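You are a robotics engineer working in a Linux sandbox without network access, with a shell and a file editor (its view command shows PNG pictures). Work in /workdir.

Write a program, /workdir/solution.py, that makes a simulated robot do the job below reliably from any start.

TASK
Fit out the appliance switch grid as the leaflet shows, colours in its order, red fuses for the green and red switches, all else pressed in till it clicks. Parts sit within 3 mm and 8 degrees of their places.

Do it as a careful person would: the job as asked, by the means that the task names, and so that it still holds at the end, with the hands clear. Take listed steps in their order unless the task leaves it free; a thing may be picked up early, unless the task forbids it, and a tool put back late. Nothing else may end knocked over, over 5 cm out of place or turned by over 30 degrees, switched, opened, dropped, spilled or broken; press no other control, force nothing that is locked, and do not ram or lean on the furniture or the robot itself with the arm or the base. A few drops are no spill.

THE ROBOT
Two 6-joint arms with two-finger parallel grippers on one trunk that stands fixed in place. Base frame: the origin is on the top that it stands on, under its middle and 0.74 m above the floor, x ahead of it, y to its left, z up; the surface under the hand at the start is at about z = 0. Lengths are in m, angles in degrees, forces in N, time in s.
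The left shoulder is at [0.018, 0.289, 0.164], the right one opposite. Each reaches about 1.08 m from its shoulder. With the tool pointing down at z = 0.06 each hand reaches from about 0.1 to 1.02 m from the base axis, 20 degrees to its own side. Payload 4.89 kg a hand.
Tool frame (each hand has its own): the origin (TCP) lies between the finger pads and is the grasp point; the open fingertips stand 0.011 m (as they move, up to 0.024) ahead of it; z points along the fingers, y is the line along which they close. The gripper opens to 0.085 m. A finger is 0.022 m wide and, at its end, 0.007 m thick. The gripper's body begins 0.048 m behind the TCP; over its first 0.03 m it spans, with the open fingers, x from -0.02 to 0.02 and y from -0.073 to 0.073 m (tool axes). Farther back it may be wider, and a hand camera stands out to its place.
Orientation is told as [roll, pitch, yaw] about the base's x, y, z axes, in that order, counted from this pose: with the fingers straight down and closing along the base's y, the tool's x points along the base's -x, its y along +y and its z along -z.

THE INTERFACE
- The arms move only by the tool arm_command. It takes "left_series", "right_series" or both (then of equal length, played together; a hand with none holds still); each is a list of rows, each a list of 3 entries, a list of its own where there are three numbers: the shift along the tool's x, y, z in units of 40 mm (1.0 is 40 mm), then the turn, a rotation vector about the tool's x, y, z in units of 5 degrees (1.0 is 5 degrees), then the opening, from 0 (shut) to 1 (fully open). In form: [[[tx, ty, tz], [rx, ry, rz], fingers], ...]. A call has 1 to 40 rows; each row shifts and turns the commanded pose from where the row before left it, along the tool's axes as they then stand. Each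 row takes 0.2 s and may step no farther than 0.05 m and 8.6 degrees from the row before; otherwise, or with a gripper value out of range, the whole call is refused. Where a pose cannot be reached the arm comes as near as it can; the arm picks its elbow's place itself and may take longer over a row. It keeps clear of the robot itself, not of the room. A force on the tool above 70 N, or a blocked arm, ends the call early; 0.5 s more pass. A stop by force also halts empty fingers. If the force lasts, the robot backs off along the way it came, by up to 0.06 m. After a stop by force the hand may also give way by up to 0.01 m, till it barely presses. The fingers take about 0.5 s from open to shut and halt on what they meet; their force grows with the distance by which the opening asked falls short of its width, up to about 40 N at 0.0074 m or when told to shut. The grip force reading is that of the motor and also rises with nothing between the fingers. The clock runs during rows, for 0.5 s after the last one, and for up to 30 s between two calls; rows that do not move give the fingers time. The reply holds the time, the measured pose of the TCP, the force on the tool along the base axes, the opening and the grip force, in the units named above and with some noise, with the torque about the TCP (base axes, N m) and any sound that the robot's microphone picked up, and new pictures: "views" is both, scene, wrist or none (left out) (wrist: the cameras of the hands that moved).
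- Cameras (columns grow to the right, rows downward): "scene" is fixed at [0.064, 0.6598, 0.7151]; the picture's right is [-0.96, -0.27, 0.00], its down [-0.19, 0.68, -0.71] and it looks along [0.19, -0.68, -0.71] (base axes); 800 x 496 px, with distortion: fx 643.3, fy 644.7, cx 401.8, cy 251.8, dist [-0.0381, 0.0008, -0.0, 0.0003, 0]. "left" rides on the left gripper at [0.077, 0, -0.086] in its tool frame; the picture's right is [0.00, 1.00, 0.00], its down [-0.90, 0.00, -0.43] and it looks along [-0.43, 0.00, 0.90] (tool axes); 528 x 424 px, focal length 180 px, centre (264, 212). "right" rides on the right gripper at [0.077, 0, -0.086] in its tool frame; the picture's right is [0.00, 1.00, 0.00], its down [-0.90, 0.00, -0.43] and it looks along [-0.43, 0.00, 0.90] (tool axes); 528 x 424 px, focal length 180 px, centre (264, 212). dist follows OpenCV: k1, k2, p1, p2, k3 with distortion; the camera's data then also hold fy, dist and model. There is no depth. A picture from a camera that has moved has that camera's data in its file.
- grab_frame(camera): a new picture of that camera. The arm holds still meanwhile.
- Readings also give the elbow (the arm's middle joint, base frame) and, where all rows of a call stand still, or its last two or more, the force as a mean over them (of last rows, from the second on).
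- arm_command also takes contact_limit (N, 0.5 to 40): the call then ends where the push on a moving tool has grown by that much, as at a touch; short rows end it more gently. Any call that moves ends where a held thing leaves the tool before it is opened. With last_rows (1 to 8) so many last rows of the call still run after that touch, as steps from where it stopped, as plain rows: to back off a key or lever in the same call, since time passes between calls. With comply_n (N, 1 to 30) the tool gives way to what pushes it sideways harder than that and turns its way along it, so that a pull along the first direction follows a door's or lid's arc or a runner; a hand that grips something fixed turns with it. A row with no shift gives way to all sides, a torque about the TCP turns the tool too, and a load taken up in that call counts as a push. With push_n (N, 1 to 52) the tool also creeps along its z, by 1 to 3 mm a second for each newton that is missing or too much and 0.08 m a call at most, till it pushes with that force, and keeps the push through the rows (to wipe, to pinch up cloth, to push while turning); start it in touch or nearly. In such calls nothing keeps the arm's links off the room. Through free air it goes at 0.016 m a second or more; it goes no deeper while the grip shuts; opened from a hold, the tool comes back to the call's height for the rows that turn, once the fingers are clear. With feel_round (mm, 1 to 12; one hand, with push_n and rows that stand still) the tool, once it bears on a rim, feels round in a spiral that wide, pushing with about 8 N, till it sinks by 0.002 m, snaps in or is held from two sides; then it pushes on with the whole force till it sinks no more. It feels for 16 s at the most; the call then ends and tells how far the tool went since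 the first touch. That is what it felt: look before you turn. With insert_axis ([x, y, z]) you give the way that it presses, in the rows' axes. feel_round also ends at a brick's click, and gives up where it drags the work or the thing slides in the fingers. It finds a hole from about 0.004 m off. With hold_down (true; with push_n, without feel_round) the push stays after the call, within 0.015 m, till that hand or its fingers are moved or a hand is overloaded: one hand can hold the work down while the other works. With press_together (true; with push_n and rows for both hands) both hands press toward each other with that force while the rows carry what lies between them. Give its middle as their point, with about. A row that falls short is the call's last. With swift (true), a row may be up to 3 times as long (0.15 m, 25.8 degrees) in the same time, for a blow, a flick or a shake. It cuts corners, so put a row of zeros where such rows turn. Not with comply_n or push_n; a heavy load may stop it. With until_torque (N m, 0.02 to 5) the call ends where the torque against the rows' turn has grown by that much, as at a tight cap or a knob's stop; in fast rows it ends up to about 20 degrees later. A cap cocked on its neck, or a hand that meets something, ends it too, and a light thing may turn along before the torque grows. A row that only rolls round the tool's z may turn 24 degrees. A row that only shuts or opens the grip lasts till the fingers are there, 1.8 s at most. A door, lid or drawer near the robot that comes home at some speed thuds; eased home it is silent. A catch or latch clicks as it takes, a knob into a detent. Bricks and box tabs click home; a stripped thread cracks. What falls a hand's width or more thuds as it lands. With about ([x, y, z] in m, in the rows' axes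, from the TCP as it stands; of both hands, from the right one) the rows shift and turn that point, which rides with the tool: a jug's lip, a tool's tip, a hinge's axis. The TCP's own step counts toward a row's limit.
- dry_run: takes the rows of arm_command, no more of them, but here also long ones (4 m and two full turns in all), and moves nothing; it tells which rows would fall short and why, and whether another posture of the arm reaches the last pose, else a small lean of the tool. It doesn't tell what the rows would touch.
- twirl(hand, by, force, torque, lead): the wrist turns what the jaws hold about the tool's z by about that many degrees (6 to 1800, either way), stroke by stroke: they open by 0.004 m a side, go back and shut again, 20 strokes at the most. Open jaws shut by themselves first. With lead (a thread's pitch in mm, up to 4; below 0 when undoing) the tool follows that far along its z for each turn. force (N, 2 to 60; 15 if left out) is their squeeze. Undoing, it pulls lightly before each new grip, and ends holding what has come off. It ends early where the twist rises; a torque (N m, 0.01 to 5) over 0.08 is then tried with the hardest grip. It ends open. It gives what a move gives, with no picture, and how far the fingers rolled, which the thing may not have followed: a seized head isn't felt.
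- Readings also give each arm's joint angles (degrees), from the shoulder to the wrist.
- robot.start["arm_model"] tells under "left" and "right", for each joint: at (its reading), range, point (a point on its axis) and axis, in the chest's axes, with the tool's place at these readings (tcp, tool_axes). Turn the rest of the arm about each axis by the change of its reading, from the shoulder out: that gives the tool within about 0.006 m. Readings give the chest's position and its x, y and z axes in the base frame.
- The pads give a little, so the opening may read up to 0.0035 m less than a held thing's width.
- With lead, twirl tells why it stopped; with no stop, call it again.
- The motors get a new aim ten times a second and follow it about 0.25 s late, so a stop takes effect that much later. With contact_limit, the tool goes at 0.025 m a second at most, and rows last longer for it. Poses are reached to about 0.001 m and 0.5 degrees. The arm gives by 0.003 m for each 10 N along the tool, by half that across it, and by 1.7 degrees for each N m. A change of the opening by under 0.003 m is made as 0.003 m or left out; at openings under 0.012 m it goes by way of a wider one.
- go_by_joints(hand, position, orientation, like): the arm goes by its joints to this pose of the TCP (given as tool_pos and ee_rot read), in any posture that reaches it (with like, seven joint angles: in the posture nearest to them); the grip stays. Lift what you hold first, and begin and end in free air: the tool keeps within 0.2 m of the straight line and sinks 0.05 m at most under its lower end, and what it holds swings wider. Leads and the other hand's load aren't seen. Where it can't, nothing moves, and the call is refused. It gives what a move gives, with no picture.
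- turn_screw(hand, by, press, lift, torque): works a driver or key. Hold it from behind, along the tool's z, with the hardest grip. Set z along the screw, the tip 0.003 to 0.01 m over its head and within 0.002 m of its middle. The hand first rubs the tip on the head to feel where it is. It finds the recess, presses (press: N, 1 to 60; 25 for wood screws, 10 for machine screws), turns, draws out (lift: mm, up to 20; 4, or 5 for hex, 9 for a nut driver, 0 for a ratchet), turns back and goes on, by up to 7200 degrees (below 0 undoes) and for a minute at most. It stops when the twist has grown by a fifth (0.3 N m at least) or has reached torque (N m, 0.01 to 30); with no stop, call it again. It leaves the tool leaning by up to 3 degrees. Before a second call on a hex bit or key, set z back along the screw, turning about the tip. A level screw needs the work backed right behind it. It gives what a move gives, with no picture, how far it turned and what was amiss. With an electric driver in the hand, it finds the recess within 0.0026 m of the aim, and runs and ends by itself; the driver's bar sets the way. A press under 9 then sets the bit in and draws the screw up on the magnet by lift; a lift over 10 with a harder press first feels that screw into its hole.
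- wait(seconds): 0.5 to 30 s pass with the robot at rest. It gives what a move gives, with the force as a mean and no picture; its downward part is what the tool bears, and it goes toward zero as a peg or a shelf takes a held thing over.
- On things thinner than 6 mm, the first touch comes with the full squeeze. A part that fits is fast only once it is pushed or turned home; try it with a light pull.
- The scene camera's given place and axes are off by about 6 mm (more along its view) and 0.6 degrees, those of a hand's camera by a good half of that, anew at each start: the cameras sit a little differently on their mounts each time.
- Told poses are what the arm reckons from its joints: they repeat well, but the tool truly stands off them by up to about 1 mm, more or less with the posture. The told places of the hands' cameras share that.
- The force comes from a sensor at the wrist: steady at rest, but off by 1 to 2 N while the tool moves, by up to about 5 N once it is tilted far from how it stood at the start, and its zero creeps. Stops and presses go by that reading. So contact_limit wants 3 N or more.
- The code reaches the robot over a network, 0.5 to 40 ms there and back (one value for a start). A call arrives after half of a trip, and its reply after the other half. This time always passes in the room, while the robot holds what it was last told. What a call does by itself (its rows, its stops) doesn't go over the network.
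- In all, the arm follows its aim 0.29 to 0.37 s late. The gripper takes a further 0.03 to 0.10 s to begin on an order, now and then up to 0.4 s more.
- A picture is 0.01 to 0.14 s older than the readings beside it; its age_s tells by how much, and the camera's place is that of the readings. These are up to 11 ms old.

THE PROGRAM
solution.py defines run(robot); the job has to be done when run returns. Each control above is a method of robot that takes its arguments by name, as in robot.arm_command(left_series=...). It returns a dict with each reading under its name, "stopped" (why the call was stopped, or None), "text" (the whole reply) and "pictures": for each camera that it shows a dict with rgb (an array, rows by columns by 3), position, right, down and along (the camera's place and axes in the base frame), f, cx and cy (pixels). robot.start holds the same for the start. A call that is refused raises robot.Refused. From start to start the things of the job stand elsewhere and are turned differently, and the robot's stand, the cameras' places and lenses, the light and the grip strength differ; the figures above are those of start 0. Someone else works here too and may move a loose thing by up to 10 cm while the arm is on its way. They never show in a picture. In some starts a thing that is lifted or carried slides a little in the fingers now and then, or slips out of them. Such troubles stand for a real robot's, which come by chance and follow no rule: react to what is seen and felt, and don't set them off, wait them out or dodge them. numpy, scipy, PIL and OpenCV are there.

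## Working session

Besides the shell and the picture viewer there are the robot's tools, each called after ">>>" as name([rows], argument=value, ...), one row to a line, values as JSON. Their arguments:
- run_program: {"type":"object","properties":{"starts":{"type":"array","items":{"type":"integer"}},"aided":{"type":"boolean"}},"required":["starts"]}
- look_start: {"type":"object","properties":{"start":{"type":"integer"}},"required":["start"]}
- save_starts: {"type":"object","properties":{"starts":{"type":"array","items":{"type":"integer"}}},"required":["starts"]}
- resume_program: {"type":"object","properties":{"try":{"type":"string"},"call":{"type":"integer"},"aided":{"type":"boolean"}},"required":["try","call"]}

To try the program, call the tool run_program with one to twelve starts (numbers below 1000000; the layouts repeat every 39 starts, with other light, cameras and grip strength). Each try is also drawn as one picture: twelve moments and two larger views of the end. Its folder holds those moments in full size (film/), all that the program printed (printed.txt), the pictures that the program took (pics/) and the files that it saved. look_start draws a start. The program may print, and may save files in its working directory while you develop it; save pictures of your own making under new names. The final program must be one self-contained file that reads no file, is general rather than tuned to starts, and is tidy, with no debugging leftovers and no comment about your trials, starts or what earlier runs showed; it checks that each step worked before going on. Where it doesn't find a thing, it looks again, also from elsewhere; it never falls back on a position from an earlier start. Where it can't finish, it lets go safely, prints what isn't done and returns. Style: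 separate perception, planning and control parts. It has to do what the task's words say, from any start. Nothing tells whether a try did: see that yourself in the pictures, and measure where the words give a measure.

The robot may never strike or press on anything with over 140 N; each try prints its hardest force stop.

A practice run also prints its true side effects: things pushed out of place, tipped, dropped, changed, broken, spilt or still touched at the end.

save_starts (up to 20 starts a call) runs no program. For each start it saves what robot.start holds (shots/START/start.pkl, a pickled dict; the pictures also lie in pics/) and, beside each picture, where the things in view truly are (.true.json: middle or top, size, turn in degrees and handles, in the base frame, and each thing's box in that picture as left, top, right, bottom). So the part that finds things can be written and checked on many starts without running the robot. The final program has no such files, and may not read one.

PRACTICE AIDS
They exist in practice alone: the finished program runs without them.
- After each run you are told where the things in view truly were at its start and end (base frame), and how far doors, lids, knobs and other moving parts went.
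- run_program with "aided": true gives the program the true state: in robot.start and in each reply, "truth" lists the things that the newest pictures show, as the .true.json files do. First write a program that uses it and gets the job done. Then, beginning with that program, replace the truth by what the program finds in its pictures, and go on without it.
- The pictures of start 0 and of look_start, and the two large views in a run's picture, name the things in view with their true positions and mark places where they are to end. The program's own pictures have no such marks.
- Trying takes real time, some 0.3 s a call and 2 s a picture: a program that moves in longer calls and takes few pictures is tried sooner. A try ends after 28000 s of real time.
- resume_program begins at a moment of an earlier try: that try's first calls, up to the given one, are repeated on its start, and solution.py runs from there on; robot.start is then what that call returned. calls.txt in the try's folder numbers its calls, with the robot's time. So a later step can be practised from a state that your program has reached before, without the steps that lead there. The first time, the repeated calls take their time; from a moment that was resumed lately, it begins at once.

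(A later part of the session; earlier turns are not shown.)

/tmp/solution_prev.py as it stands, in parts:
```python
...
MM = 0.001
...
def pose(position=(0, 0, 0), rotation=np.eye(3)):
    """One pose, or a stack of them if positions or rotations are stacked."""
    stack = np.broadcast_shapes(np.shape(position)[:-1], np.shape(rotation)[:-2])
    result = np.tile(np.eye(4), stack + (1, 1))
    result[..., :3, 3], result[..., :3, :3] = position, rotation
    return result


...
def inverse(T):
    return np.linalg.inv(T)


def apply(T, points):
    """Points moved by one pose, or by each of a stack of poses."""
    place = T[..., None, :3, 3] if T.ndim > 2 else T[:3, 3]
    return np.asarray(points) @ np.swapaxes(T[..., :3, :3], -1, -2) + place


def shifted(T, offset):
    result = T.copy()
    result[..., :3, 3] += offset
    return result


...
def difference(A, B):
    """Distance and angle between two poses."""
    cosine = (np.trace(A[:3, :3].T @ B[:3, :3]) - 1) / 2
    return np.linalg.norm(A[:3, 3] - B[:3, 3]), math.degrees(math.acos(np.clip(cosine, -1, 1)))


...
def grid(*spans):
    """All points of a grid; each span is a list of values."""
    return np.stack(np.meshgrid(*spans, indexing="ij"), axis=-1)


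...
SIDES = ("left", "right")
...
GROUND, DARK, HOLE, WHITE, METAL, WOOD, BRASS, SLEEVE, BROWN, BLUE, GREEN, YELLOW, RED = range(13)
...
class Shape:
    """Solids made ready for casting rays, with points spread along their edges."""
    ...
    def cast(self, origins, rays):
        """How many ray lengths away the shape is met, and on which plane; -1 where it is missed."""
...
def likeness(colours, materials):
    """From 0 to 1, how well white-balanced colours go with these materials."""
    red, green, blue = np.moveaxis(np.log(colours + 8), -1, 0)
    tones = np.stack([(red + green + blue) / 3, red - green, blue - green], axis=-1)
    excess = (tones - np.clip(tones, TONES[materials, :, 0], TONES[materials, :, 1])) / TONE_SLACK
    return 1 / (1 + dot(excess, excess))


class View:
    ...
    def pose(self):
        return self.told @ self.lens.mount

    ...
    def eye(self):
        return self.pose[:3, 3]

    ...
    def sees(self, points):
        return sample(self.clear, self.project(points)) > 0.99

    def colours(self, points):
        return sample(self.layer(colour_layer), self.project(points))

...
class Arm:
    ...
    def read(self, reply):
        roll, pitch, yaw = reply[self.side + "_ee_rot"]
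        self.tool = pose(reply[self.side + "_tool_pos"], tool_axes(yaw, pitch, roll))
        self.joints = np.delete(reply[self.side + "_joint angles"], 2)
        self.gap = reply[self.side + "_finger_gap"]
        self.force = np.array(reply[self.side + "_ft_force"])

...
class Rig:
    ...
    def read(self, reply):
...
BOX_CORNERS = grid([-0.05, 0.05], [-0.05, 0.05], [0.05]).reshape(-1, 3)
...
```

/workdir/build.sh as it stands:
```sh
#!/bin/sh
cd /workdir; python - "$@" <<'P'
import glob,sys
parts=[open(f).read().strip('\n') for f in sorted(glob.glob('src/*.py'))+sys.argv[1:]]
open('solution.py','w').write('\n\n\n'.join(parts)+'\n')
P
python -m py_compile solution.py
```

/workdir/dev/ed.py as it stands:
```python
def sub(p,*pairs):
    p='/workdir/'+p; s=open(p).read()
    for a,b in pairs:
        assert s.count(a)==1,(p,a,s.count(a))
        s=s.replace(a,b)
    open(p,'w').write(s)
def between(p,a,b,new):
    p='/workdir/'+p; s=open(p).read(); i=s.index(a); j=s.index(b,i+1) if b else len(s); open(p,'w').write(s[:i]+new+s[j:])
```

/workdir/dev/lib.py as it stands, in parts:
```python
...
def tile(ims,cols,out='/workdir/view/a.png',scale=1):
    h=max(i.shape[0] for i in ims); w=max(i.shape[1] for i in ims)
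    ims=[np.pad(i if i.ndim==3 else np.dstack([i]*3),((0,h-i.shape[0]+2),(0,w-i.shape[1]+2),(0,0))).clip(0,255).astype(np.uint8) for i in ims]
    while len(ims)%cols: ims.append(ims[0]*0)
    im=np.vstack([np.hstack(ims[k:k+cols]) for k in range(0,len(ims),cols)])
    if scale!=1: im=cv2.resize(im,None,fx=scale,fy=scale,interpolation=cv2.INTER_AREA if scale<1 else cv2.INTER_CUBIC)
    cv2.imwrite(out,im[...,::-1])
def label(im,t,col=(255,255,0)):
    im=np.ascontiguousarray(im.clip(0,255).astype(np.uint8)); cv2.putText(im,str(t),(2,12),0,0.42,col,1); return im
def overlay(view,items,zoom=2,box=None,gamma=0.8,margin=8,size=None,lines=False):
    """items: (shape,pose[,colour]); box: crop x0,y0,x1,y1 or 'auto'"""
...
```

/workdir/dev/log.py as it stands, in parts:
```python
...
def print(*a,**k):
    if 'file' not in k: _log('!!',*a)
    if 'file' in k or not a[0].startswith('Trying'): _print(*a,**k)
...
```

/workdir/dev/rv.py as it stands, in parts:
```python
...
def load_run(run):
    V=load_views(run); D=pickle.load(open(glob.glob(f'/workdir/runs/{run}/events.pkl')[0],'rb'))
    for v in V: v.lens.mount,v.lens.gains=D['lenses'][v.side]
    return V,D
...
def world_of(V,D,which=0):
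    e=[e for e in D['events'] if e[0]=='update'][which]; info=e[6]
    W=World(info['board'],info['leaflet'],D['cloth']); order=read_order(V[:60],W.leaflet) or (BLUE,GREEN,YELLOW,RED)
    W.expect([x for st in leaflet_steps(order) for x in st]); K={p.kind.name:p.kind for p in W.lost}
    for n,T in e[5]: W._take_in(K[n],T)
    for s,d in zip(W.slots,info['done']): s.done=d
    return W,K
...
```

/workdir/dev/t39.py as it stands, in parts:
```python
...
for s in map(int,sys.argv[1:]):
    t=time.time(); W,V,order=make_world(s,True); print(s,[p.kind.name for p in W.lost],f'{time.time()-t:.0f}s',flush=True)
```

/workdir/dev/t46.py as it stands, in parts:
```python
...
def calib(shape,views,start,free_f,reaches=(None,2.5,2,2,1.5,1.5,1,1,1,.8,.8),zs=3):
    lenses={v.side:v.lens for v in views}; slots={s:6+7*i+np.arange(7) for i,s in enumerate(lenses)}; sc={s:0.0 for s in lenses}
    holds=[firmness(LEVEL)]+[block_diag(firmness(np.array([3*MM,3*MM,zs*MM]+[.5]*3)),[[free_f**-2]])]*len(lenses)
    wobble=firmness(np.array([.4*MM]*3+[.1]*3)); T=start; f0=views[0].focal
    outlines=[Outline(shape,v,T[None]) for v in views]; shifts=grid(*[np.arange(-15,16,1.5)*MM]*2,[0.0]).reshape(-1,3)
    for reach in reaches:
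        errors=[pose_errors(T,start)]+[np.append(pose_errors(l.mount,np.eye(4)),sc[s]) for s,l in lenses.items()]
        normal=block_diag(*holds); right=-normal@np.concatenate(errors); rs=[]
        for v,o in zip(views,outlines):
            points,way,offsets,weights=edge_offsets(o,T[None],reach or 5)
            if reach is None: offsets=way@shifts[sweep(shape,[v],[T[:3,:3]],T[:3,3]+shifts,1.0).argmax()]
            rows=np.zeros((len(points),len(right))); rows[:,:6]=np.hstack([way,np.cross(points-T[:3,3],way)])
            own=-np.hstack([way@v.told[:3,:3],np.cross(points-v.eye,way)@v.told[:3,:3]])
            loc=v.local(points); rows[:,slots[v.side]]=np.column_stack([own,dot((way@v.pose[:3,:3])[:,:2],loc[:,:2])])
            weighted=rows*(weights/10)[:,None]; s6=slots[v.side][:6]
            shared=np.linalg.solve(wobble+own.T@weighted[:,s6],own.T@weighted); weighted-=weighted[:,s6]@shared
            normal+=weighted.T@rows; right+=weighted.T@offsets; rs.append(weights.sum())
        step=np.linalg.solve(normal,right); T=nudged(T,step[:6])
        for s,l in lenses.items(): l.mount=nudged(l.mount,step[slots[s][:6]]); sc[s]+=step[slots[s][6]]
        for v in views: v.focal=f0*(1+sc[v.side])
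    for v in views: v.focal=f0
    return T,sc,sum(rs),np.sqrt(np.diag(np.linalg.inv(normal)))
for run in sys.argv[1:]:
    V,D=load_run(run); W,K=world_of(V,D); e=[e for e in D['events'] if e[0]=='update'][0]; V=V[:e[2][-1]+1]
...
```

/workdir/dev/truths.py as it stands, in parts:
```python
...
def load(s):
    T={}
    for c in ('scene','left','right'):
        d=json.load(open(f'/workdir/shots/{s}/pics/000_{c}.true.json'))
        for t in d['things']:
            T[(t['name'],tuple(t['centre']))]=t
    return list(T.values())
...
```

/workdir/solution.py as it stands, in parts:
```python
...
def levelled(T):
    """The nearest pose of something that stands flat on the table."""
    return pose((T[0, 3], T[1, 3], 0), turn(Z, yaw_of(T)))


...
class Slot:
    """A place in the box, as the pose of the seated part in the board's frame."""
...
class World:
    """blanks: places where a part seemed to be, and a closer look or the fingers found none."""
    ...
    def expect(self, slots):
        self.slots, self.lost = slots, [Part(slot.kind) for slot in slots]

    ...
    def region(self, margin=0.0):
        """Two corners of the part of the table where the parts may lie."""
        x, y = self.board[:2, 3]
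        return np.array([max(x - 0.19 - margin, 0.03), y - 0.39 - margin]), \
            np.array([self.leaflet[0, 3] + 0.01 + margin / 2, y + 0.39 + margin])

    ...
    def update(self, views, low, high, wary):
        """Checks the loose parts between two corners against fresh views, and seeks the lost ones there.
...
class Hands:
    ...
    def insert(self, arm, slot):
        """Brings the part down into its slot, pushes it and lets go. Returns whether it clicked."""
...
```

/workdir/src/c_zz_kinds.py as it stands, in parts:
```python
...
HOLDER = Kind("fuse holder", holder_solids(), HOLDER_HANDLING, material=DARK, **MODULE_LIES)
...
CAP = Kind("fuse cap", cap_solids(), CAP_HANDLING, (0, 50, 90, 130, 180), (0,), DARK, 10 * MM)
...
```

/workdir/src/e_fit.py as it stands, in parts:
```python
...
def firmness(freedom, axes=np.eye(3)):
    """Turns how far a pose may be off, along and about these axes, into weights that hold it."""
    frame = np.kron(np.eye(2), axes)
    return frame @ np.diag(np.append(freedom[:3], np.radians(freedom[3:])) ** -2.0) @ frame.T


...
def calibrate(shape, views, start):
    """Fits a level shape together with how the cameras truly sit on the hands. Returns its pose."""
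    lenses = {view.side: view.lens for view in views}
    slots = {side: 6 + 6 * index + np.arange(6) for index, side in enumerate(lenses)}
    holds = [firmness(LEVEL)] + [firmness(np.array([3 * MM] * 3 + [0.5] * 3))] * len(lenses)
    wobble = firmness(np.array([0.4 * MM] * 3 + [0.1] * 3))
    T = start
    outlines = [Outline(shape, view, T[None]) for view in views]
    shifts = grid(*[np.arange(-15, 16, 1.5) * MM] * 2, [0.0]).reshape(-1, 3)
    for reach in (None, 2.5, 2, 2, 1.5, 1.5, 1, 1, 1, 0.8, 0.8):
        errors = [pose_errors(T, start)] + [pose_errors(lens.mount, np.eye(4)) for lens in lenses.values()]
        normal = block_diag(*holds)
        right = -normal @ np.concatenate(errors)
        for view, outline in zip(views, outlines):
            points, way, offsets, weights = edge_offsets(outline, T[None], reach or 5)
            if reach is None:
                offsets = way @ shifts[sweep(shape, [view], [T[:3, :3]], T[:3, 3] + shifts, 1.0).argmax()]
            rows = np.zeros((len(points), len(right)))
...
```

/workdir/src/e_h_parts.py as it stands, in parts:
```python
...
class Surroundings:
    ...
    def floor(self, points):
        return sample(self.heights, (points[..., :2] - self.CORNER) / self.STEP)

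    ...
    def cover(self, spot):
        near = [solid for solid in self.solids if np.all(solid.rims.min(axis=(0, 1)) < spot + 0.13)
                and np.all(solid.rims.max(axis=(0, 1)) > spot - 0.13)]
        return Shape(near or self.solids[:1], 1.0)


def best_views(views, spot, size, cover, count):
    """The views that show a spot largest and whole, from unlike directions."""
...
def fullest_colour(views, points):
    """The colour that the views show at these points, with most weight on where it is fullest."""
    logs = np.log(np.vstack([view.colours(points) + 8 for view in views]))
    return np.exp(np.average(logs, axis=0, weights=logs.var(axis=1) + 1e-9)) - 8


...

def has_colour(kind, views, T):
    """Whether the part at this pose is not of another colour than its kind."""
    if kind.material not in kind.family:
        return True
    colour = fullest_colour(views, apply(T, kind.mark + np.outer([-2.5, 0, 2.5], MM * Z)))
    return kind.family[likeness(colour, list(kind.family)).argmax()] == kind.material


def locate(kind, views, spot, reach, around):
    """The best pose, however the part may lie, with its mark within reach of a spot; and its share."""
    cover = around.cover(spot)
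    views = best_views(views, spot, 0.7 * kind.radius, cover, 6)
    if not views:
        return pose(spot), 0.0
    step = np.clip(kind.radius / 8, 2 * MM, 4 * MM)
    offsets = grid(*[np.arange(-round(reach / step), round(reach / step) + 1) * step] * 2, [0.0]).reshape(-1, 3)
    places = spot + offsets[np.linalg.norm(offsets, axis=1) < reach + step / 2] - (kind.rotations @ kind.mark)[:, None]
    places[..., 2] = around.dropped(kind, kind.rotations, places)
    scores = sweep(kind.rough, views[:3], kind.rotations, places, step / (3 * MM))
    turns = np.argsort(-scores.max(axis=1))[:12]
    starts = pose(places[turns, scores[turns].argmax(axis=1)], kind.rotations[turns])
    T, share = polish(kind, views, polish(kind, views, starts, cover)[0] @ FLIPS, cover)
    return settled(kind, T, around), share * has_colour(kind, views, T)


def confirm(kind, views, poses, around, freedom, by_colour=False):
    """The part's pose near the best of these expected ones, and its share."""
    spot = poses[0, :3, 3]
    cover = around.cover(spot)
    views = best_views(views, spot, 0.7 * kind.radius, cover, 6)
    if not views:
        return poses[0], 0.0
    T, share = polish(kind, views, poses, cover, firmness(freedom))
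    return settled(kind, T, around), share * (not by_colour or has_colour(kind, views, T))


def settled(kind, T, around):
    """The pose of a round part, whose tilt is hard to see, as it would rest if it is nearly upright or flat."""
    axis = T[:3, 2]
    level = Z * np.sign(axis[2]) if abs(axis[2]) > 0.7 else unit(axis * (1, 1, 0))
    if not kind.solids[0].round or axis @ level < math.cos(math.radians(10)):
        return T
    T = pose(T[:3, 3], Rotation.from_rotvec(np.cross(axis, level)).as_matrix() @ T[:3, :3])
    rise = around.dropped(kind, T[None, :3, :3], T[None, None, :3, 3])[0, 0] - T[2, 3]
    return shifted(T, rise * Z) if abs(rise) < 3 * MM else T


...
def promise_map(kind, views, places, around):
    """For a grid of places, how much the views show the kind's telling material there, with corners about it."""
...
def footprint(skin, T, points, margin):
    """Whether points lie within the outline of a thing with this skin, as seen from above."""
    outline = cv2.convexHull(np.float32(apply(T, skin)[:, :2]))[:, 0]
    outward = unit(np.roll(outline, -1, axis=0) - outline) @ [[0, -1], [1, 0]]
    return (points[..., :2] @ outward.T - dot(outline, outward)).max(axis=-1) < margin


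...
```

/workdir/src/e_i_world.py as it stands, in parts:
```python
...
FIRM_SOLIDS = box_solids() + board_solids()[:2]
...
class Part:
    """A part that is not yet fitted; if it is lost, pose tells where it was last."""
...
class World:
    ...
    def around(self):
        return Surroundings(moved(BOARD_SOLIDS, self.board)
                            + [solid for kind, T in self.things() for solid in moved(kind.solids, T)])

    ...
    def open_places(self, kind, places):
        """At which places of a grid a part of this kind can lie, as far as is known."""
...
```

```bash
cd /workdir/dev && cat > t47.py <<'E'
from rv import *
src=open('t46.py').read().split('for run in')[0].replace("shifts=grid(*[np.arange(-15,16,1.5)*MM]*2,[0.0])","shifts=grid(*[np.arange(-15,16,1.5)*MM]*2,np.array(ZZ)*MM)"); exec(src)
for run in sys.argv[1:]:
    V,D=load_run(run); W,K=world_of(V,D); e=[e for e in D['events'] if e[0]=='update'][0]; V=V[:e[2][-1]+1]
    box=[v for v in V if v.sees(apply(W.board,BOX_CORNERS)).sum()>=3 and np.linalg.norm(v.eye-W.board[:3,3])<.45]
    L={v.side:v.lens for v in V}; shape=Shape(FIRM_SOLIDS,5*MM); txt=run[-3:]
    long=(2.5,2,2,2,1.5,1.5,1.5,1.5,1.5,1,1,1,1,1,1,1,.8,.8)
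    for name,zs,ZZ,re in (('now',3,[0],(None,2.5,2,2,1.5,1.5,1,1,1,.8,.8)),('2d',7,[0],(None,None,None)+long),('3d',7,[-9,-6,-3,0,3,6,9],(None,None)+long),('3ds',7,[-8,-4,0,4,8],(None,None,2,1.5,1.5,1.5,1,1,1,1,.8,.8))):
        for l in L.values(): l.mount=np.eye(4)
        t=time.time(); T,sc,w,sd=calib(shape,box,shifted(W.board,(.002,-.002,0)),1e-6,zs=zs,reaches=re)
        txt+=f' | {name} {w:.0f} '+' '.join(f'{L[s].mount[2,3]*1000:.1f}' for s in SIDES)+f' {time.time()-t:.0f}s'
    print(txt,flush=True)
E
R=$(cd ../runs; ls -d 020_start12[01235] 022_* 023_* | grep -v 022_start157); A=$(echo $R | cut -d' ' -f1-8); B=$(echo $R | cut -d' ' -f9-); (timeout 570 python t47.py $A > /tmp/a.txt 2>&1 & timeout 570 python t47.py $B > /tmp/b.txt 2>&1; wait); cat /tmp/a.txt /tmp/b.txt | cut -c1-200
```

```text
120 | now 25758 -3.5 4.5 1s | 2d 25736 -3.5 4.5 2s | 3d 25736 -3.5 4.5 7s | 3ds 25734 -3.5 4.5 4s
121 | now 24623 -0.5 -5.0 2s | 2d 28616 -0.5 -8.9 2s | 3d 28615 -0.5 -8.9 5s | 3ds 28605 -0.5 -8.9 4s
122 | now 29286 -7.9 3.7 1s | 2d 29362 -8.0 3.7 3s | 3d 29368 -8.1 3.7 7s | 3ds 29370 -8.1 3.7 5s
123 | now 26434 -3.1 -3.1 1s | 2d 26452 -3.2 -3.2 2s | 3d 26451 -3.2 -3.2 5s | 3ds 26461 -3.2 -3.3 4s
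125 | now 28061 0.6 -1.4 1s | 2d 28038 0.6 -1.4 2s | 3d 28049 0.6 -1.4 5s | 3ds 28026 0.6 -1.4 3s
164 | now 26854 1.4 2.4 1s | 2d 26858 1.5 2.5 2s | 3d 26860 1.5 2.5 5s | 3ds 26862 1.5 2.5 3s
177 | now 26683 -1.0 3.7 1s | 2d 26698 -1.0 3.7 2s | 3d 26703 -1.0 3.7 5s | 3ds 26690 -1.0 3.7 3s
184 | now 28955 -5.1 -7.7 1s | 2d 28965 -5.2 -7.8 3s | 3d 28962 -5.2 -7.8 6s | 3ds 28963 -5.2 -7.9 4s
190 | now 28534 -4.9 -6.1 1s | 2d 28534 -5.0 -6.2 4s | 3d 28538 -5.0 -6.2 6s | 3ds 28544 -5.0 -6.2 5s
192 | now 27820 -0.6 2.8 2s | 2d 27897 -0.6 2.8 4s | 3d 27894 -0.6 2.8 6s | 3ds 27889 -0.6 2.8 5s
157 | now 29503 -2.5 1.7 1s | 2d 29505 -2.5 1.7 4s | 3d 29506 -2.5 1.7 7s | 3ds 29503 -2.5 1.7 5s
174 | now 27233 -6.7 -6.3 1s | 2d 27291 -6.8 -6.4 2s | 3d 27289 -6.8 -6.4 5s | 3ds 27291 -6.8 -6.4 3s
179 | now 25803 -5.5 1.4 1s | 2d 26825 -5.8 1.4 2s | 3d 26820 -5.8 1.4 5s | 3ds 26825 -5.8 1.4 3s
182 | now 24614 6.2 -3.5 1s | 2d 25307 6.6 -3.5 2s | 3d 25308 6.6 -3.5 5s | 3ds 25306 6.6 -3.5 4s
187 | now 24511 -1.9 -8.9 1s | 2d 27672 -1.9 -12.0 3s | 3d 27669 -1.9 -12.0 6s | 3ds 27673 -1.9 -12.0 4s
189 | now 26019 6.3 -7.1 1s | 2d 26025 6.4 -7.2 2s | 3d 26024 6.4 -7.2 4s | 3ds 26026 6.4 -7.2 3s
```

```bash
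cd /workdir && cat > /tmp/e4.py <<'E'
import sys; sys.path.insert(0,'/workdir/dev')
from ed import *
sub('src/e_fit.py',('firmness(np.array([3 * MM] * 3 + [0.5] * 3))','firmness(np.array([3 * MM, 3 * MM, 7 * MM, 0.5, 0.5, 0.5]))'),
('''    shifts = grid(*[np.arange(-15, 16, 1.5) * MM] * 2, [0.0]).reshape(-1, 3)
    for reach in (None, 2.5, 2, 2, 1.5, 1.5, 1, 1, 1, 0.8, 0.8):''','''    shifts = grid(*[np.arange(-15, 16, 1.5)] * 2, np.arange(-9, 10, 3)).reshape(-1, 3) * MM
    for reach in [None] * 3 + list(np.geomspace(2.5, 0.8, 20)):'''))
E
python /tmp/e4.py; ./build.sh dev/log.py; cd dev; cat lib.py | head -60; cat > t48.py <<'E'
from rv import *
import solution as S
def resurvey(run):
    V,D=load_run(run); W0,K=world_of(V,D); e=[e for e in D['events'] if e[0]=='update'][0]; V=V[:e[2][-1]+1]
    for v in V: v.lens.mount=np.eye(4)
    box=[v for v in V if v.sees(apply(W0.board,BOX_CORNERS)).sum()>=3 and np.linalg.norm(v.eye-W0.board[:3,3])<.45]
    W=World(levelled(calibrate(Shape(FIRM_SOLIDS,5*MM),box,W0.board)),W0.leaflet,W0.cloth); W.expect([Slot(s.kind,s.seat) for s in W0.slots])
    return W,[V[i] for i in e[2]],W0
if __name__=='__main__':
  for run in sys.argv[1:]:
    W,V,W0=resurvey(run); log=[]; old=W._credit
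    W._credit=lambda k,w,T,s:(log.append((k,T,s)),old(k,w,T,s))[1]
    t=time.time(); W.update(V,*W.region(),False); TR=truths.load(int(run.split('start')[1])%39); txt=''
    for k,T,s in log:
        if k.name[-3:] in('cap','der','use') and s>0:
            d=min(np.linalg.norm(t['centre']-T[:3,3]) for t in TR if t['name'].split()[-1]==k.name.split()[-1])
            txt+=f' {k.name[-3:]}{"" if d<.004 else "!"}{s*100:.0f}'
    print(run[-3:],f'{time.time()-t:.0f}s',[p.kind.name for p in W.lost],txt,flush=True)
E
(timeout 570 python t48.py 023_start182 023_start187 020_start121 > /tmp/a.txt 2>&1 & timeout 570 python t48.py 023_start179 022_start184 023_start174 > /tmp/b.txt 2>&1; wait); cat /tmp/a.txt /tmp/b.txt | cut -c1-400
```

```text
import glob,pickle,sys,time,os,json
os.environ.setdefault('OMP_NUM_THREADS','1'); os.environ.setdefault('OPENBLAS_NUM_THREADS','1')
sys.path.insert(0,'/workdir/dev')
for f in sorted(glob.glob('/workdir/src/*.py')): exec(compile(open(f).read(),f,'exec'))
cv2.setNumThreads(1)
np.set_printoptions(suppress=True,linewidth=200,precision=4)
import truths
def robot_balls(side,joints,gaps):
    out=[MAST]
    for s in SIDES:
        T,l=forward(s,joints[s]); out.append(np.c_[l[0],LINK_RADII][:-3 if s==side else None])
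        if s!=side: out.append(placed(T[0],hand_balls(round(gaps[s]*1000))))
    return np.vstack(out)
def load_views(run):
    L=pickle.load(open(glob.glob(f'/workdir/runs/{run}/views.pkl')[0],'rb')); lens={s:Lens() for s in SIDES}
    V=[]
    for d in L:
        if d['picture']['rgb'].ndim<3: d['picture']['rgb']=cv2.imdecode(d['picture']['rgb'],1)
        v=View(d['picture'],d['side'],lens[d['side']],hand_balls(round(d['gaps'][d['side']]*1000))[:-2],robot_balls(d['side'],d['joints'],d['gaps'])); v.log=d; V.append(v)
    return V
def png_views(pattern,mounts=None,gap=85):
    lens={s:Lens() for s in SIDES}; V=[]
    for s,m in (mounts or {}).items(): lens[s].mount=pose(np.array(m[:3])*MM,Rotation.from_rotvec(m[3:],degrees=True).as_matrix())
    for f in sorted(glob.glob(pattern)):
        side=f[:-4].split('_')[-1]
        if side=='scene': continue
        d=json.load(open(f[:-3]+'json')); d['rgb']=cv2.imread(f)[...,::-1].copy()
        v=View(d,side,lens[side],hand_balls(gap)[:-2],MAST); v.name=f.split('/')[-1][:-4]; V.append(v)
    return V
def tile(ims,cols,out='/workdir/view/a.png',scale=1):
    h=max(i.shape[0] for i in ims); w=max(i.shape[1] for i in ims)
    ims=[np.pad(i if i.ndim==3 else np.dstack([i]*3),((0,h-i.shape[0]+2),(0,w-i.shape[1]+2),(0,0))).clip(0,255).astype(np.uint8) for i in ims]
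    while len(ims)%cols: ims.append(ims[0]*0)
    im=np.vstack([np.hstack(ims[k:k+cols]) for k in range(0,len(ims),cols)])
    if scale!=1: im=cv2.resize(im,None,fx=scale,fy=scale,interpolation=cv2.INTER_AREA if scale<1 else cv2.INTER_CUBIC)
    cv2.imwrite(out,im[...,::-1])
def label(im,t,col=(255,255,0)):
    im=np.ascontiguousarray(im.clip(0,255).astype(np.uint8)); cv2.putText(im,str(t),(2,12),0,0.42,col,1); return im
def overlay(view,items,zoom=2,box=None,gamma=0.8,margin=8,size=None,lines=False):
    """items: (shape,pose[,colour]); box: crop x0,y0,x1,y1 or 'auto'"""
    P=[]
    for it in items:
        o=Outline(it[0],view,it[1][None]); p,s,_=o.placed(it[1][None]); ok=view.local(p)[:,2]>0.005
        P.append((view.project(p[ok]),view.project(p[ok]-s[ok]/2),view.project(p[ok]+s[ok]/2),it[2] if len(it)>2 else (0,255,0)))
    if box=='auto':
        q=P[0][0]; q=q[(q[:,0]>0)&(q[:,0]<528)&(q[:,1]>0)&(q[:,1]<424)]
        if not len(q): return np.zeros((10,10,3))
        box=(max(0,int(q[:,0].min())-margin),max(0,int(q[:,1].min())-margin),min(528,int(q[:,0].max())+margin),min(424,int(q[:,1].max())+margin))
    x0,y0,x1,y1=box or (0,0,528,260)
    if size: zoom=max(1,int(size/max(x1-x0,y1-y0))) if size>=2*max(x1-x0,y1-y0) else size/max(x1-x0,y1-y0)
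    im=np.uint8(255*(np.clip(view.rgb*view.lens.gains,0,255)[y0:y1,x0:x1]/255.)**gamma); im=cv2.resize(im,None,fx=zoom,fy=zoom,interpolation=cv2.INTER_CUBIC)
    f=lambda q:tuple(int(v) for v in np.clip(np.round(((q-(x0,y0)+0.5)*zoom-0.5)*16),-1e6,1e6))
    for p,a,b,c in P:
        for q,qa,qb in zip(p,a,b):
            if lines: cv2.line(im,f(qa),f(qb),c,1,cv2.LINE_AA,4)
            else: cv2.circle(im,f(q),10,c,-1,cv2.LINE_AA,4)
    return im
def numbers(T): return np.round(np.r_[T[:3,3]*1000,Rotation.from_matrix(T[:3,:3]).as_rotvec(degrees=True)],2)
def box_truth(s):
    T=truths.load(s%39)
Traceback (most recent call last):
  File "/workdir/dev/t48.py", line 16, in <module>
    d=min(np.linalg.norm(t['centre']-T[:3,3]) for t in TR if t['name'].split()[-1]==k.name.split()[-1])
ValueError: min() iterable argument is empty
179 61s []  use39 use36 use42 use35 der62 der44 der47 der47 der53 cap44 cap52 cap50 cap57
Traceback (most recent call last):
  File "/workdir/dev/t48.py", line 16, in <module>
    d=min(np.linalg.norm(t['centre']-T[:3,3]) for t in TR if t['name'].split()[-1]==k.name.split()[-1])
ValueError: min() iterable argument is empty
```

```bash
cd /workdir/dev; sed -i '/^import solution as S/d; s/d=min(np.linalg.norm(t\[.centre.\]-T\[:3,3\]) for t in TR if t\[.name.\].split()\[-1\]==k.name.split()\[-1\])/d=min([np.linalg.norm(t["centre"]-T[:3,3]) for t in TR if t["name"].split()[-1]==k.name.split()[-1]] or [0])/' t48.py; (timeout 570 python t48.py 023_start182 023_start187 020_start121 023_start189 022_start190 > /tmp/a.txt 2>&1 & timeout 570 python t48.py 022_start184 023_start174 022_start164 022_start192 022_start177 > /tmp/b.txt 2>&1; wait); cat /tmp/a.txt /tmp/b.txt | cut -c1-400
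```

```text
182 43s []  use45 use33 use41 use33 der54 der55 der47 der45 cap65 cap47 cap41 cap37
187 74s []  use47 use35 use56 use40 der44 der44 der42 der!45 cap62 cap57 cap47 cap50
121 41s []  use38 use34 use42 use35 der54 der52 der47 der44 cap60 cap!33 cap51 cap58 cap53
189 58s []  use36 use32 use42 use33 der41 der51 der47 der41 cap51 cap47 cap48 cap38
190 46s []  use53 use30 use54 use46 der51 der48 der52 der44 cap66 cap58 cap51 cap49
184 77s []  use32 use31 use31 use35 der48 der47 der50 der40 cap57 cap49 cap56 cap43
174 42s []  use43 use35 use48 use49 der54 der44 der42 der46 cap42 cap!47 cap48 cap48
164 51s []  use50 use41 use55 use48 der45 der40 der!48 der42 cap58 cap44 cap44 cap41
192 46s []  use34 use29 use40 use40 der47 der51 der48 der46 cap53 cap51 cap41 cap48
177 46s []  use47 use39 use53 use!42 der52 der48 der48 der45 cap76 cap63 cap50 cap54
```

```bash
cd /workdir/dev; cat > t49.py <<'E'
from t48 import *
def filled(kind, views, T, cover):
    inner = 0.55 * kind.half * grid(*[[-1, 0, 1]] * 3).reshape(-1, 3); scores=[]; per=[]
    for view in views:
        eye = apply(inverse(T), view.eye); depth, planes = kind.shape.cast(eye[None], inner - eye); points = apply(T, inner)
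        shown = view.sees(points) & (planes >= 0) & (cover.cast(view.eye[None], points - view.eye)[0] > depth)
        l=likeness(view.colours(points), kind.shape.materials[planes])[shown]; scores += list(l)
        if len(l)>5: per.append(l.mean())
    return np.mean(scores or [0]),min(per or [0])
for run in sys.argv[1:]:
    W,V,W0=resurvey(run); known=W0.loose
    if '182' in run: known=[p for p in known if not(p.kind is CAP and p.pose[2,3]<.0085)]+[Part(CAP,pose((.385,-.091,.0207))),Part(CAP,pose((.2277,.1039,.0207)))]
    places=grid(*(np.arange(a,b,3*MM) for a,b in zip(*W.region())),[0.0])[:,:,0]; txt=run[-3:]
    for kind in (CAP,HOLDER):
        W.loose=[p for p in known if p.kind is not kind and (kind is CAP or p.kind is not CAP)]; own=[p for p in known if p.kind is kind]; around=W.around()
        pr=promise_map(kind,V,places,around)*W.open_places(kind,places); real=[]; fake=[]
        def ev(spot):
            T,s=locate(kind,V,spot,kind.reach,around); cover=around.cover(T[:3,3]); return (s,*filled(kind,best_views(V,T[:3,3],.7*kind.radius,cover,6),T,cover)),T
        for p in own: real.append(ev(p.pose[:3,3])[0]); pr[footprint(kind.skin,p.pose,places,10*MM)]=0
        for k in range(25 if kind is CAP else 8):
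            spot=places[np.unravel_index(pr.argmax(),pr.shape)]; pr[np.linalg.norm(places-spot,axis=-1)<.9*kind.reach]=0
            r,T=ev(spot+(around.floor(spot)+kind.half[2])*Z)
            if r[0]>.24 and min(difference(T,p.pose)[0] for p in own)>.012: fake.append(r)
        f=lambda L:' '.join('%.0f/%.0f/%.0f'%tuple(np.array(r)*100) for r in sorted(L,reverse=True)[:4])
        txt+=f' | {f(real)} ! {f(fake)}'
    print(txt,flush=True)
E
(timeout 575 python t49.py 023_start182 023_start187 020_start121 023_start189 022_start190 023_start157 > /tmp/a.txt 2>&1 & timeout 575 python t49.py 022_start184 023_start174 022_start164 022_start192 022_start177 023_start179 > /tmp/b.txt 2>&1; wait); cat /tmp/a.txt /tmp/b.txt | cut -c1-400
```

```text
182 | 65/97/86 47/73/53 41/68/59 36/66/40 ! 33/45/28 31/72/25 28/38/25 27/72/38 | 55/92/77 54/89/61 47/88/63 40/74/51 ! 25/52/44
187 | 63/98/94 57/96/91 50/79/60 47/82/73 ! 36/53/45 35/48/31 25/81/42 | 45/90/75 44/91/77 44/78/67 42/86/61 ! 
121 | 60/99/96 58/78/63 53/74/56 51/80/59 ! 33/95/78 26/92/71 26/78/35 24/41/24 | 54/92/76 52/93/86 46/85/47 39/75/40 ! 
189 | 51/85/60 49/72/48 47/67/48 38/60/47 ! 27/43/33 27/91/46 26/67/31 26/89/39 | 51/94/78 47/99/98 41/97/93 41/95/85 ! 
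190 | 66/94/74 58/96/77 51/86/42 49/69/51 ! 26/57/18 24/57/28 | 52/73/48 50/95/79 47/82/63 41/77/50 ! 
157 | 55/78/50 54/99/95 53/96/79 44/75/53 ! 28/65/58 24/35/23 | 49/82/54 45/81/44 44/87/78 44/90/57 ! 
184 | 56/95/77 55/78/54 49/88/72 43/71/49 !  | 50/77/42 48/93/71 44/89/47 39/74/39 ! 
174 | 49/98/89 48/71/57 47/70/54 42/84/70 ! 32/65/45 29/31/21 27/64/26 27/95/88 | 54/97/93 46/81/41 44/94/89 41/90/80 ! 
164 | 58/98/95 44/87/79 44/92/77 41/71/55 ! 30/57/26 29/45/24 | 46/99/95 45/62/50 42/74/41 40/70/54 ! 
192 | 53/95/88 51/91/78 48/70/59 44/80/70 ! 38/40/26 26/100/98 26/88/36 26/100/98 | 51/97/81 47/94/74 46/78/37 45/81/63 ! 
177 | 76/99/97 65/97/90 55/76/54 50/72/55 ! 26/55/40 | 52/86/67 48/85/49 48/96/87 45/83/57 ! 
179 | 56/81/69 54/96/80 50/82/59 44/85/66 ! 35/47/27 30/86/27 30/86/27 27/85/33 | 62/85/67 51/99/98 47/100/98 44/65/48 ! 
```

```bash
cd /workdir && cat > /tmp/e5.py <<'E'
import sys; sys.path.insert(0,'/workdir/dev')
from ed import *
between('src/e_h_parts.py','def has_colour(','def locate(','''def colour_match(kind, views, T):
    """From 0 to 1, how far the part at this pose has the colour of its kind."""
    if kind.material == DARK:
        inner = apply(T, 0.55 * kind.half * grid(*[[-1, 0, 1]] * 3).reshape(-1, 3))
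        colours = np.vstack([view.colours(inner)[view.sees(inner)] for view in views])
        return min(likeness(colours, DARK).sum() / (0.62 * len(colours) + 1), 1.0)
    if kind.material not in kind.family:
        return 1.0
    colour = fullest_colour(views, apply(T, kind.mark + np.outer([-2.5, 0, 2.5], MM * Z)))
    return float(kind.family[likeness(colour, list(kind.family)).argmax()] == kind.material)


''')
sub('src/e_h_parts.py',('share * has_colour(kind, views, T)','share * colour_match(kind, views, T)'),
('share * (not by_colour or has_colour(kind, views, T))','share * (colour_match(kind, views, T) if by_colour else 1.0)'),
('if abs(rise) < 3 * MM else T','if abs(rise) < (6.5 if kind.slim else 3) * MM else T'))
E
python /tmp/e5.py; cd dev; cat > t50.py <<'E'
from rv import *
ims=[]
for run,pics in (('023_start187',(149,150)),('022_start192',(163,164))):
    V,D=load_run(run)
    for e in D['events']:
        if e[0] in('held','confirm') and e[2][0] in pics:
            v=V[e[2][0]]; ims.append(label(overlay(v,[(CAP.shape,e[3])],box='auto',size=240,margin=16,gamma=.55),f'{e[2][0]} expected'))
            if e[0]=='held': ims.append(label(overlay(v,[(CAP.shape,e[5])],box='auto',size=240,margin=16,gamma=.55),f'{e[2][0]} fit'))
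tile(ims,3)
E
python t50.py
```

```text
(no output)
```

View /workdir/view/a.png

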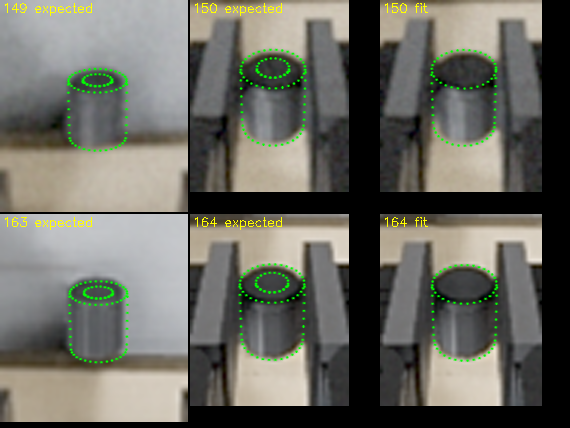

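```bash
cd /workdir && ./build.sh dev/log.py && rm -rf src_bak_024 && cp -r src src_bak_024 && cd dev && timeout 500 python t48.py 023_start182 | cut -c1-300
```

```text
182 44s []  use45 use33 use41 use33 der54 der55 der47 der45 cap65 cap47 cap41 cap37
```

>>> run_program(starts=[172,176,181,185,191,193])

```text
start 172: the program ran to its end; ended at 1291 s after 614 calls; force stops 0; side effects: none; picture: runs/024_start172/film.png
truly, at the start (base frame, m): brown fuse middle [0.24, -0.207, 0.025], turned -90.0 degrees; red fuse middle [0.24, -0.165, 0.025], turned -90.0 degrees; brown fuse middle [0.24, -0.249, 0.025], turned -90.0 degrees; red fuse middle [0.24, -0.291, 0.025], turned -90.0 degrees; blue fridge switch middle [0.343, 0.113, 0.025], turned -90.0 degrees; fuse holder middle [0.154, 0.136, 0.012], turned 106.0 degrees; fuse cap middle [0.48, -0.102, 0.008], turned 179.0 degrees; green hood switch middle [0.245, 0.085, 0.034], turned -90.0 degrees; fuse holder middle [0.163, 0.046, 0.012], turned -136.0 degrees; fuse cap middle [0.29, 0.058, 0.021], turned 162.0 degrees; yellow washer switch middle [0.203, 0.209, 0.025], turned -113.0 degrees; fuse holder middle [0.325, 0.177, 0.031], turned -90.0 degrees; fuse cap middle [0.268, -0.283, 0.021], turned 40.0 degrees; red hob switch middle [0.245, 0.131, 0.034], turned -90.0 degrees; fuse holder middle [0.325, 0.223, 0.031], turned -90.0 degrees; fuse cap middle [0.164, -0.262, 0.009], turned 28.0 degrees
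truly, at the end (base frame, m): red fuse middle [0.339, -0.082, 0.064], turned -134.0 degrees; blue fridge switch middle [0.243, 0.002, 0.046], turned 90.0 degrees; fuse holder middle [0.339, -0.055, 0.043], turned -90.0 degrees; fuse cap middle [0.339, -0.083, 0.071], turned 94.0 degrees; green hood switch middle [0.243, -0.026, 0.046], turned -90.0 degrees; fuse holder middle [0.339, -0.083, 0.043], turned -90.0 degrees; fuse cap middle [0.339, 0.001, 0.071], turned 168.0 degrees; yellow washer switch middle [0.243, -0.054, 0.046], turned -90.0 degrees; fuse holder middle [0.339, 0.001, 0.043], turned -90.0 degrees; fuse cap middle [0.339, -0.027, 0.071], turned -52.0 degrees; red hob switch middle [0.243, -0.082, 0.046], turned -90.0 degrees; fuse holder middle [0.339, -0.026, 0.043], turned -90.0 degrees; fuse cap middle [0.339, -0.055, 0.071], turned -97.0 degrees; cover plate middle [0.243, -0.04, 0.056], turned -90.0 degrees; cover plate middle [0.339, -0.041, 0.056], turned -90.0 degrees; name strip middle [0.291, -0.04, 0.056], turned -90.0 degrees
All is fitted.

start 176: the program ran to its end; ended at 1422 s after 675 calls; force stops 0; side effects: none; picture: runs/024_start176/film.png
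truly, at the start (base frame, m): blue fridge switch middle [0.479, 0.027, 0.018], turned -2.0 degrees; fuse holder middle [0.17, -0.067, 0.012], turned 99.0 degrees; fuse cap middle [0.157, -0.205, 0.009], turned -81.0 degrees; green hood switch middle [0.406, -0.137, 0.025], turned 87.0 degrees; fuse holder middle [0.176, 0.185, 0.016], turned -167.0 degrees; fuse cap middle [0.267, -0.139, 0.021], turned 112.0 degrees; yellow washer switch middle [0.271, 0.238, 0.025], turned 101.0 degrees; fuse holder middle [0.163, 0.049, 0.012], turned -129.0 degrees; fuse cap middle [0.292, -0.259, 0.021], turned 66.0 degrees; red hob switch middle [0.325, -0.185, 0.025], turned -13.0 degrees; fuse holder middle [0.338, 0.243, 0.024], turned 28.0 degrees; fuse cap middle [0.182, -0.294, 0.008], turned -92.0 degrees; cover plate middle [0.41, 0.16, 0.024], turned -90.0 degrees; cover plate middle [0.41, -0.24, 0.024], turned -90.0 degrees; name strip middle [0.42, -0.04, 0.025], turned -90.0 degrees; switch grid leaflet middle [0.624, 0.002, 0.133], turned -94.0 degrees
truly, at the end (base frame, m): blue fridge switch middle [0.238, -0.001, 0.046], turned -90.0 degrees; fuse holder middle [0.335, -0.084, 0.043], turned 90.0 degrees; fuse cap middle [0.334, -0.028, 0.071], turned -97.0 degrees; green hood switch middle [0.238, -0.029, 0.046], turned -90.0 degrees; fuse holder middle [0.334, -0.056, 0.043], turned -89.0 degrees; fuse cap middle [0.334, -0.056, 0.071], turned 125.0 degrees; yellow washer switch middle [0.238, -0.057, 0.046], turned -90.0 degrees; fuse holder middle [0.334, -0.028, 0.043], turned -90.0 degrees; fuse cap middle [0.334, 0.0, 0.071], turned 38.0 degrees; red hob switch middle [0.239, -0.085, 0.046], turned -89.0 degrees; fuse holder middle [0.334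, 0.0, 0.043], turned 91.0 degrees; fuse cap middle [0.335, -0.084, 0.071], turned -136.0 degrees; cover plate middle [0.238, -0.043, 0.056], turned -89.0 degrees; cover plate middle [0.334, -0.042, 0.056], turned -90.0 degrees; name strip middle [0.286, -0.043, 0.056], turned -89.0 degrees
All is fitted.

start 181: the program ran to its end; ended at 641 s after 364 calls; force stops 0; side effects: none; picture: runs/024_start181/film.png
truly, at the start (base frame, m): blue fridge switch middle [0.287, 0.176, 0.025], turned 33.0 degrees; fuse holder middle [0.112, 0.117, 0.012], turned -102.0 degrees; fuse cap middle [0.421, 0.105, 0.009], turned -60.0 degrees; green hood switch middle [0.265, 0.235, 0.025], turned -98.0 degrees; fuse holder middle [0.111, 0.248, 0.012], turned -85.0 degrees; fuse cap middle [0.435, -0.008, 0.009], turned -88.0 degrees; fuse holder middle [0.176, 0.256, 0.024], turned -61.0 degrees; fuse cap middle [0.108, -0.17, 0.008], turned 26.0 degrees; red hob switch middle [0.357, 0.152, 0.025], turned 109.0 degrees; fuse holder middle [0.28, 0.364, 0.02], turned 98.0 degrees; fuse cap middle [0.222, -0.158, 0.021], turned -34.0 degrees; cover plate middle [0.36, 0.26, 0.024], turned -90.0 degrees; cover plate middle [0.36, -0.14, 0.024], turned -90.0 degrees; name strip middle [0.37, 0.06, 0.025], turned -90.0 degrees; blue work t-shirt middle [0.328, 0.529, 0.054], its own corners (two of the hem, then the upper outer ends) [[0.417, 0.5, 0.002], [0.368, 0.518, 0.001], [0.431, 0.59, 0.016], [0.401, 0.572, 0.005]], the middle of its top edge [0.298, 0.534, 0.098], 10% lying open; switch grid leaflet middle [0.579, 0.045, 0.133], turned -97.0 degrees
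truly, at the end (base frame, m): blue fridge switch middle [0.193, 0.102, 0.046], turned -90.0 degrees; fuse holder middle [0.289, 0.046, 0.043], turned -90.0 degrees; fuse cap middle [0.421, 0.105, 0.009], turned -60.0 degrees; green hood switch middle [0.193, 0.074, 0.046], turned -90.0 degrees; fuse holder middle [0.289, 0.074, 0.043], turned -90.0 degrees; fuse cap middle [0.435, -0.008, 0.009], turned -88.0 degrees; yellow washer switch middle [0.193, 0.046, 0.046], turned -90.0 degrees; fuse holder middle [0.289, 0.102, 0.043], turned -90.0 degrees; fuse cap middle [0.108, -0.17, 0.008], turned 26.0 degrees; red hob switch middle [0.193, 0.018, 0.046], turned 90.0 degrees; fuse holder middle [0.28, 0.364, 0.02], turned 99.0 degrees; fuse cap middle [0.222, -0.158, 0.021], turned -33.0 degrees; cover plate middle [0.36, 0.26, 0.024], turned -90.0 degrees; cover plate middle [0.36, -0.14, 0.024], turned -90.0 degrees; name strip middle [0.37, 0.06, 0.025], turned -90.0 degrees
Stopping: the arm cannot follow the way
Not fitted: fuse holder, cover plate, cover plate, brown fuse, red fuse, brown fuse, red fuse, fuse cap, fuse cap, fuse cap, fuse cap, name strip

start 185: the program ran to its end; ended at 1165 s after 596 calls; force stops 0; side effects: none; picture: runs/024_start185/film.png
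truly, at the start (base frame, m): blue fridge switch middle [0.472, 0.086, 0.02], turned 0.0 degrees; fuse holder middle [0.329, -0.139, 0.024], turned -15.0 degrees; fuse cap middle [0.485, 0.005, 0.008], turned -78.0 degrees; green hood switch middle [0.163, -0.15, 0.013], turned -29.0 degrees; fuse holder middle [0.481, 0.184, 0.017], turned 15.0 degrees; fuse cap middle [0.155, -0.08, 0.008], turned -138.0 degrees; yellow washer switch middle [0.261, 0.281, 0.025], turned 8.0 degrees; fuse holder middle [0.325, 0.227, 0.031], turned -90.0 degrees; fuse cap middle [0.354, -0.225, 0.021], turned -62.0 degrees; red hob switch middle [0.405, 0.007, 0.025], turned 15.0 degrees; fuse holder middle [0.325, 0.273, 0.031], turned -90.0 degrees; fuse cap middle [0.21, -0.217, 0.021], turned 44.0 degrees; cover plate middle [0.41, 0.21, 0.024], turned -90.0 degrees; cover plate middle [0.41, -0.19, 0.024], turned -90.0 degrees; name strip middle [0.438, -0.049, 0.019], turned -178.0 degrees; switch grid leaflet middle [0.62, 0.015, 0.133], turned -90.0 degrees
truly, at the end (base frame, m): blue fridge switch middle [0.243, 0.052, 0.046], turned 90.0 degrees; fuse holder middle [0.339, -0.032, 0.043], turned -90.0 degrees; fuse cap middle [0.339, -0.032, 0.071], turned -85.0 degrees; green hood switch middle [0.243, 0.024, 0.046], turned 90.0 degrees; fuse holder middle [0.339, 0.052, 0.043], turned 90.0 degrees; fuse cap middle [0.339, -0.004, 0.071], turned -143.0 degrees; yellow washer switch middle [0.243, -0.004, 0.046], turned 90.0 degrees; fuse holder middle [0.339, 0.024, 0.043], turned -90.0 degrees; fuse cap middle [0.339, 0.052, 0.071], turned 11.0 degrees; red hob switch middle [0.243, -0.032, 0.046], turned -89.0 degrees; fuse holder middle [0.339, -0.004, 0.043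], turned -90.0 degrees; fuse cap middle [0.339, 0.024, 0.071], turned -48.0 degrees; cover plate middle [0.339, 0.01, 0.056], turned -90.0 degrees; cover plate middle [0.243, 0.01, 0.056], turned -90.0 degrees; name strip middle [0.291, 0.01, 0.056], turned -90.0 degrees
All is fitted.

start 191: the program ran to its end; ended at 1553 s after 767 calls; force stops 0; side effects: none; picture: runs/024_start191/film.png
truly, at the start (base frame, m): brown fuse middle [0.24, -0.207, 0.025], turned -90.0 degrees; red fuse middle [0.24, -0.165, 0.025], turned -90.0 degrees; brown fuse middle [0.24, -0.249, 0.025], turned -90.0 degrees; red fuse middle [0.24, -0.291, 0.025], turned -90.0 degrees; blue fridge switch middle [0.168, 0.135, 0.013], turned 127.0 degrees; fuse holder middle [0.483, 0.153, 0.017], turned 25.0 degrees; fuse cap middle [0.177, -0.155, 0.009], turned 37.0 degrees; green hood switch middle [0.317, -0.178, 0.025], turned 172.0 degrees; fuse holder middle [0.474, 0.094, 0.019], turned 8.0 degrees; fuse cap middle [0.453, -0.054, 0.021], turned -48.0 degrees; yellow washer switch middle [0.245, 0.223, 0.034], turned -90.0 degrees; fuse holder middle [0.302, 0.099, 0.024], turned -167.0 degrees; fuse cap middle [0.189, -0.257, 0.008], turned -94.0 degrees; red hob switch middle [0.454, -0.004, 0.025], turned -50.0 degrees; fuse holder middle [0.339, 0.24, 0.024], turned 61.0 degrees; fuse cap middle [0.271, -0.277, 0.021], turned -142.0 degrees
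truly, at the end (base frame, m): blue fridge switch middle [0.241, 0.002, 0.046], turned -89.0 degrees; fuse holder middle [0.337, -0.026, 0.043], turned 91.0 degrees; fuse cap middle [0.337, -0.026, 0.071], turned -41.0 degrees; green hood switch middle [0.241, -0.026, 0.046], turned 90.0 degrees; fuse holder middle [0.337, -0.082, 0.043], turned 90.0 degrees; fuse cap middle [0.337, 0.002, 0.071], turned 13.0 degrees; yellow washer switch middle [0.241, -0.054, 0.046], turned -90.0 degrees; fuse holder middle [0.337, 0.002, 0.043], turned -89.0 degrees; fuse cap middle [0.337, -0.082, 0.071], turned -10.0 degrees; red hob switch middle [0.241, -0.082, 0.046], turned 90.0 degrees; fuse holder middle [0.337, -0.054, 0.043], turned 91.0 degrees; fuse cap middle [0.337, -0.054, 0.071], turned 128.0 degrees; cover plate middle [0.241, -0.04, 0.056], turned -90.0 degrees; cover plate middle [0.337, -0.04, 0.056], turned -90.0 degrees; name strip middle [0.289, -0.04, 0.056], turned -90.0 degrees
All is fitted.

start 193: the program ran to its end; ended at 2225 s after 1069 calls; force stops 0; side effects: none; picture: runs/024_start193/film.png
truly, at the start (base frame, m): brown fuse middle [0.24, -0.207, 0.025], turned -90.0 degrees; red fuse middle [0.24, -0.165, 0.025], turned -90.0 degrees; brown fuse middle [0.24, -0.249, 0.025], turned -90.0 degrees; red fuse middle [0.24, -0.291, 0.025], turned -90.0 degrees; blue fridge switch middle [0.245, 0.177, 0.034], turned -90.0 degrees; fuse holder middle [0.165, 0.125, 0.012], turned -2.0 degrees; fuse cap middle [0.496, -0.181, 0.009], turned 60.0 degrees; green hood switch middle [0.253, 0.12, 0.025], turned -1.0 degrees; fuse holder middle [0.311, 0.117, 0.024], turned 1.0 degrees; fuse cap middle [0.179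, -0.048, 0.009], turned -75.0 degrees; yellow washer switch middle [0.245, 0.223, 0.034], turned -90.0 degrees; fuse holder middle [0.164, 0.028, 0.012], turned 153.0 degrees; fuse cap middle [0.349, -0.259, 0.021], turned -40.0 degrees; red hob switch middle [0.147, -0.202, 0.013], turned -179.0 degrees; fuse holder middle [0.325, 0.223, 0.031], turned -90.0 degrees; fuse cap middle [0.273, -0.259, 0.021], turned 73.0 degrees
truly, at the end (base frame, m): blue fridge switch middle [0.243, 0.001, 0.046], turned -90.0 degrees; fuse holder middle [0.339, -0.083, 0.043], turned -90.0 degrees; fuse cap middle [0.339, -0.083, 0.071], turned -8.0 degrees; green hood switch middle [0.243, -0.027, 0.046], turned 90.0 degrees; fuse holder middle [0.339, -0.027, 0.043], turned 90.0 degrees; fuse cap middle [0.339, -0.027, 0.071], turned -151.0 degrees; yellow washer switch middle [0.243, -0.055, 0.046], turned 90.0 degrees; fuse holder middle [0.339, -0.055, 0.043], turned 90.0 degrees; fuse cap middle [0.339, 0.001, 0.071], turned 48.0 degrees; red hob switch middle [0.243, -0.083, 0.046], turned 90.0 degrees; fuse holder middle [0.339, 0.001, 0.043], turned -90.0 degrees; fuse cap middle [0.339, -0.055, 0.071], turned 158.0 degrees; cover plate middle [0.243, -0.041, 0.056], turned -90.0 degrees; cover plate middle [0.339, -0.041, 0.056], turned -90.0 degrees; name strip middle [0.291, -0.041, 0.056], turned -90.0 degrees
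All is fitted.
```

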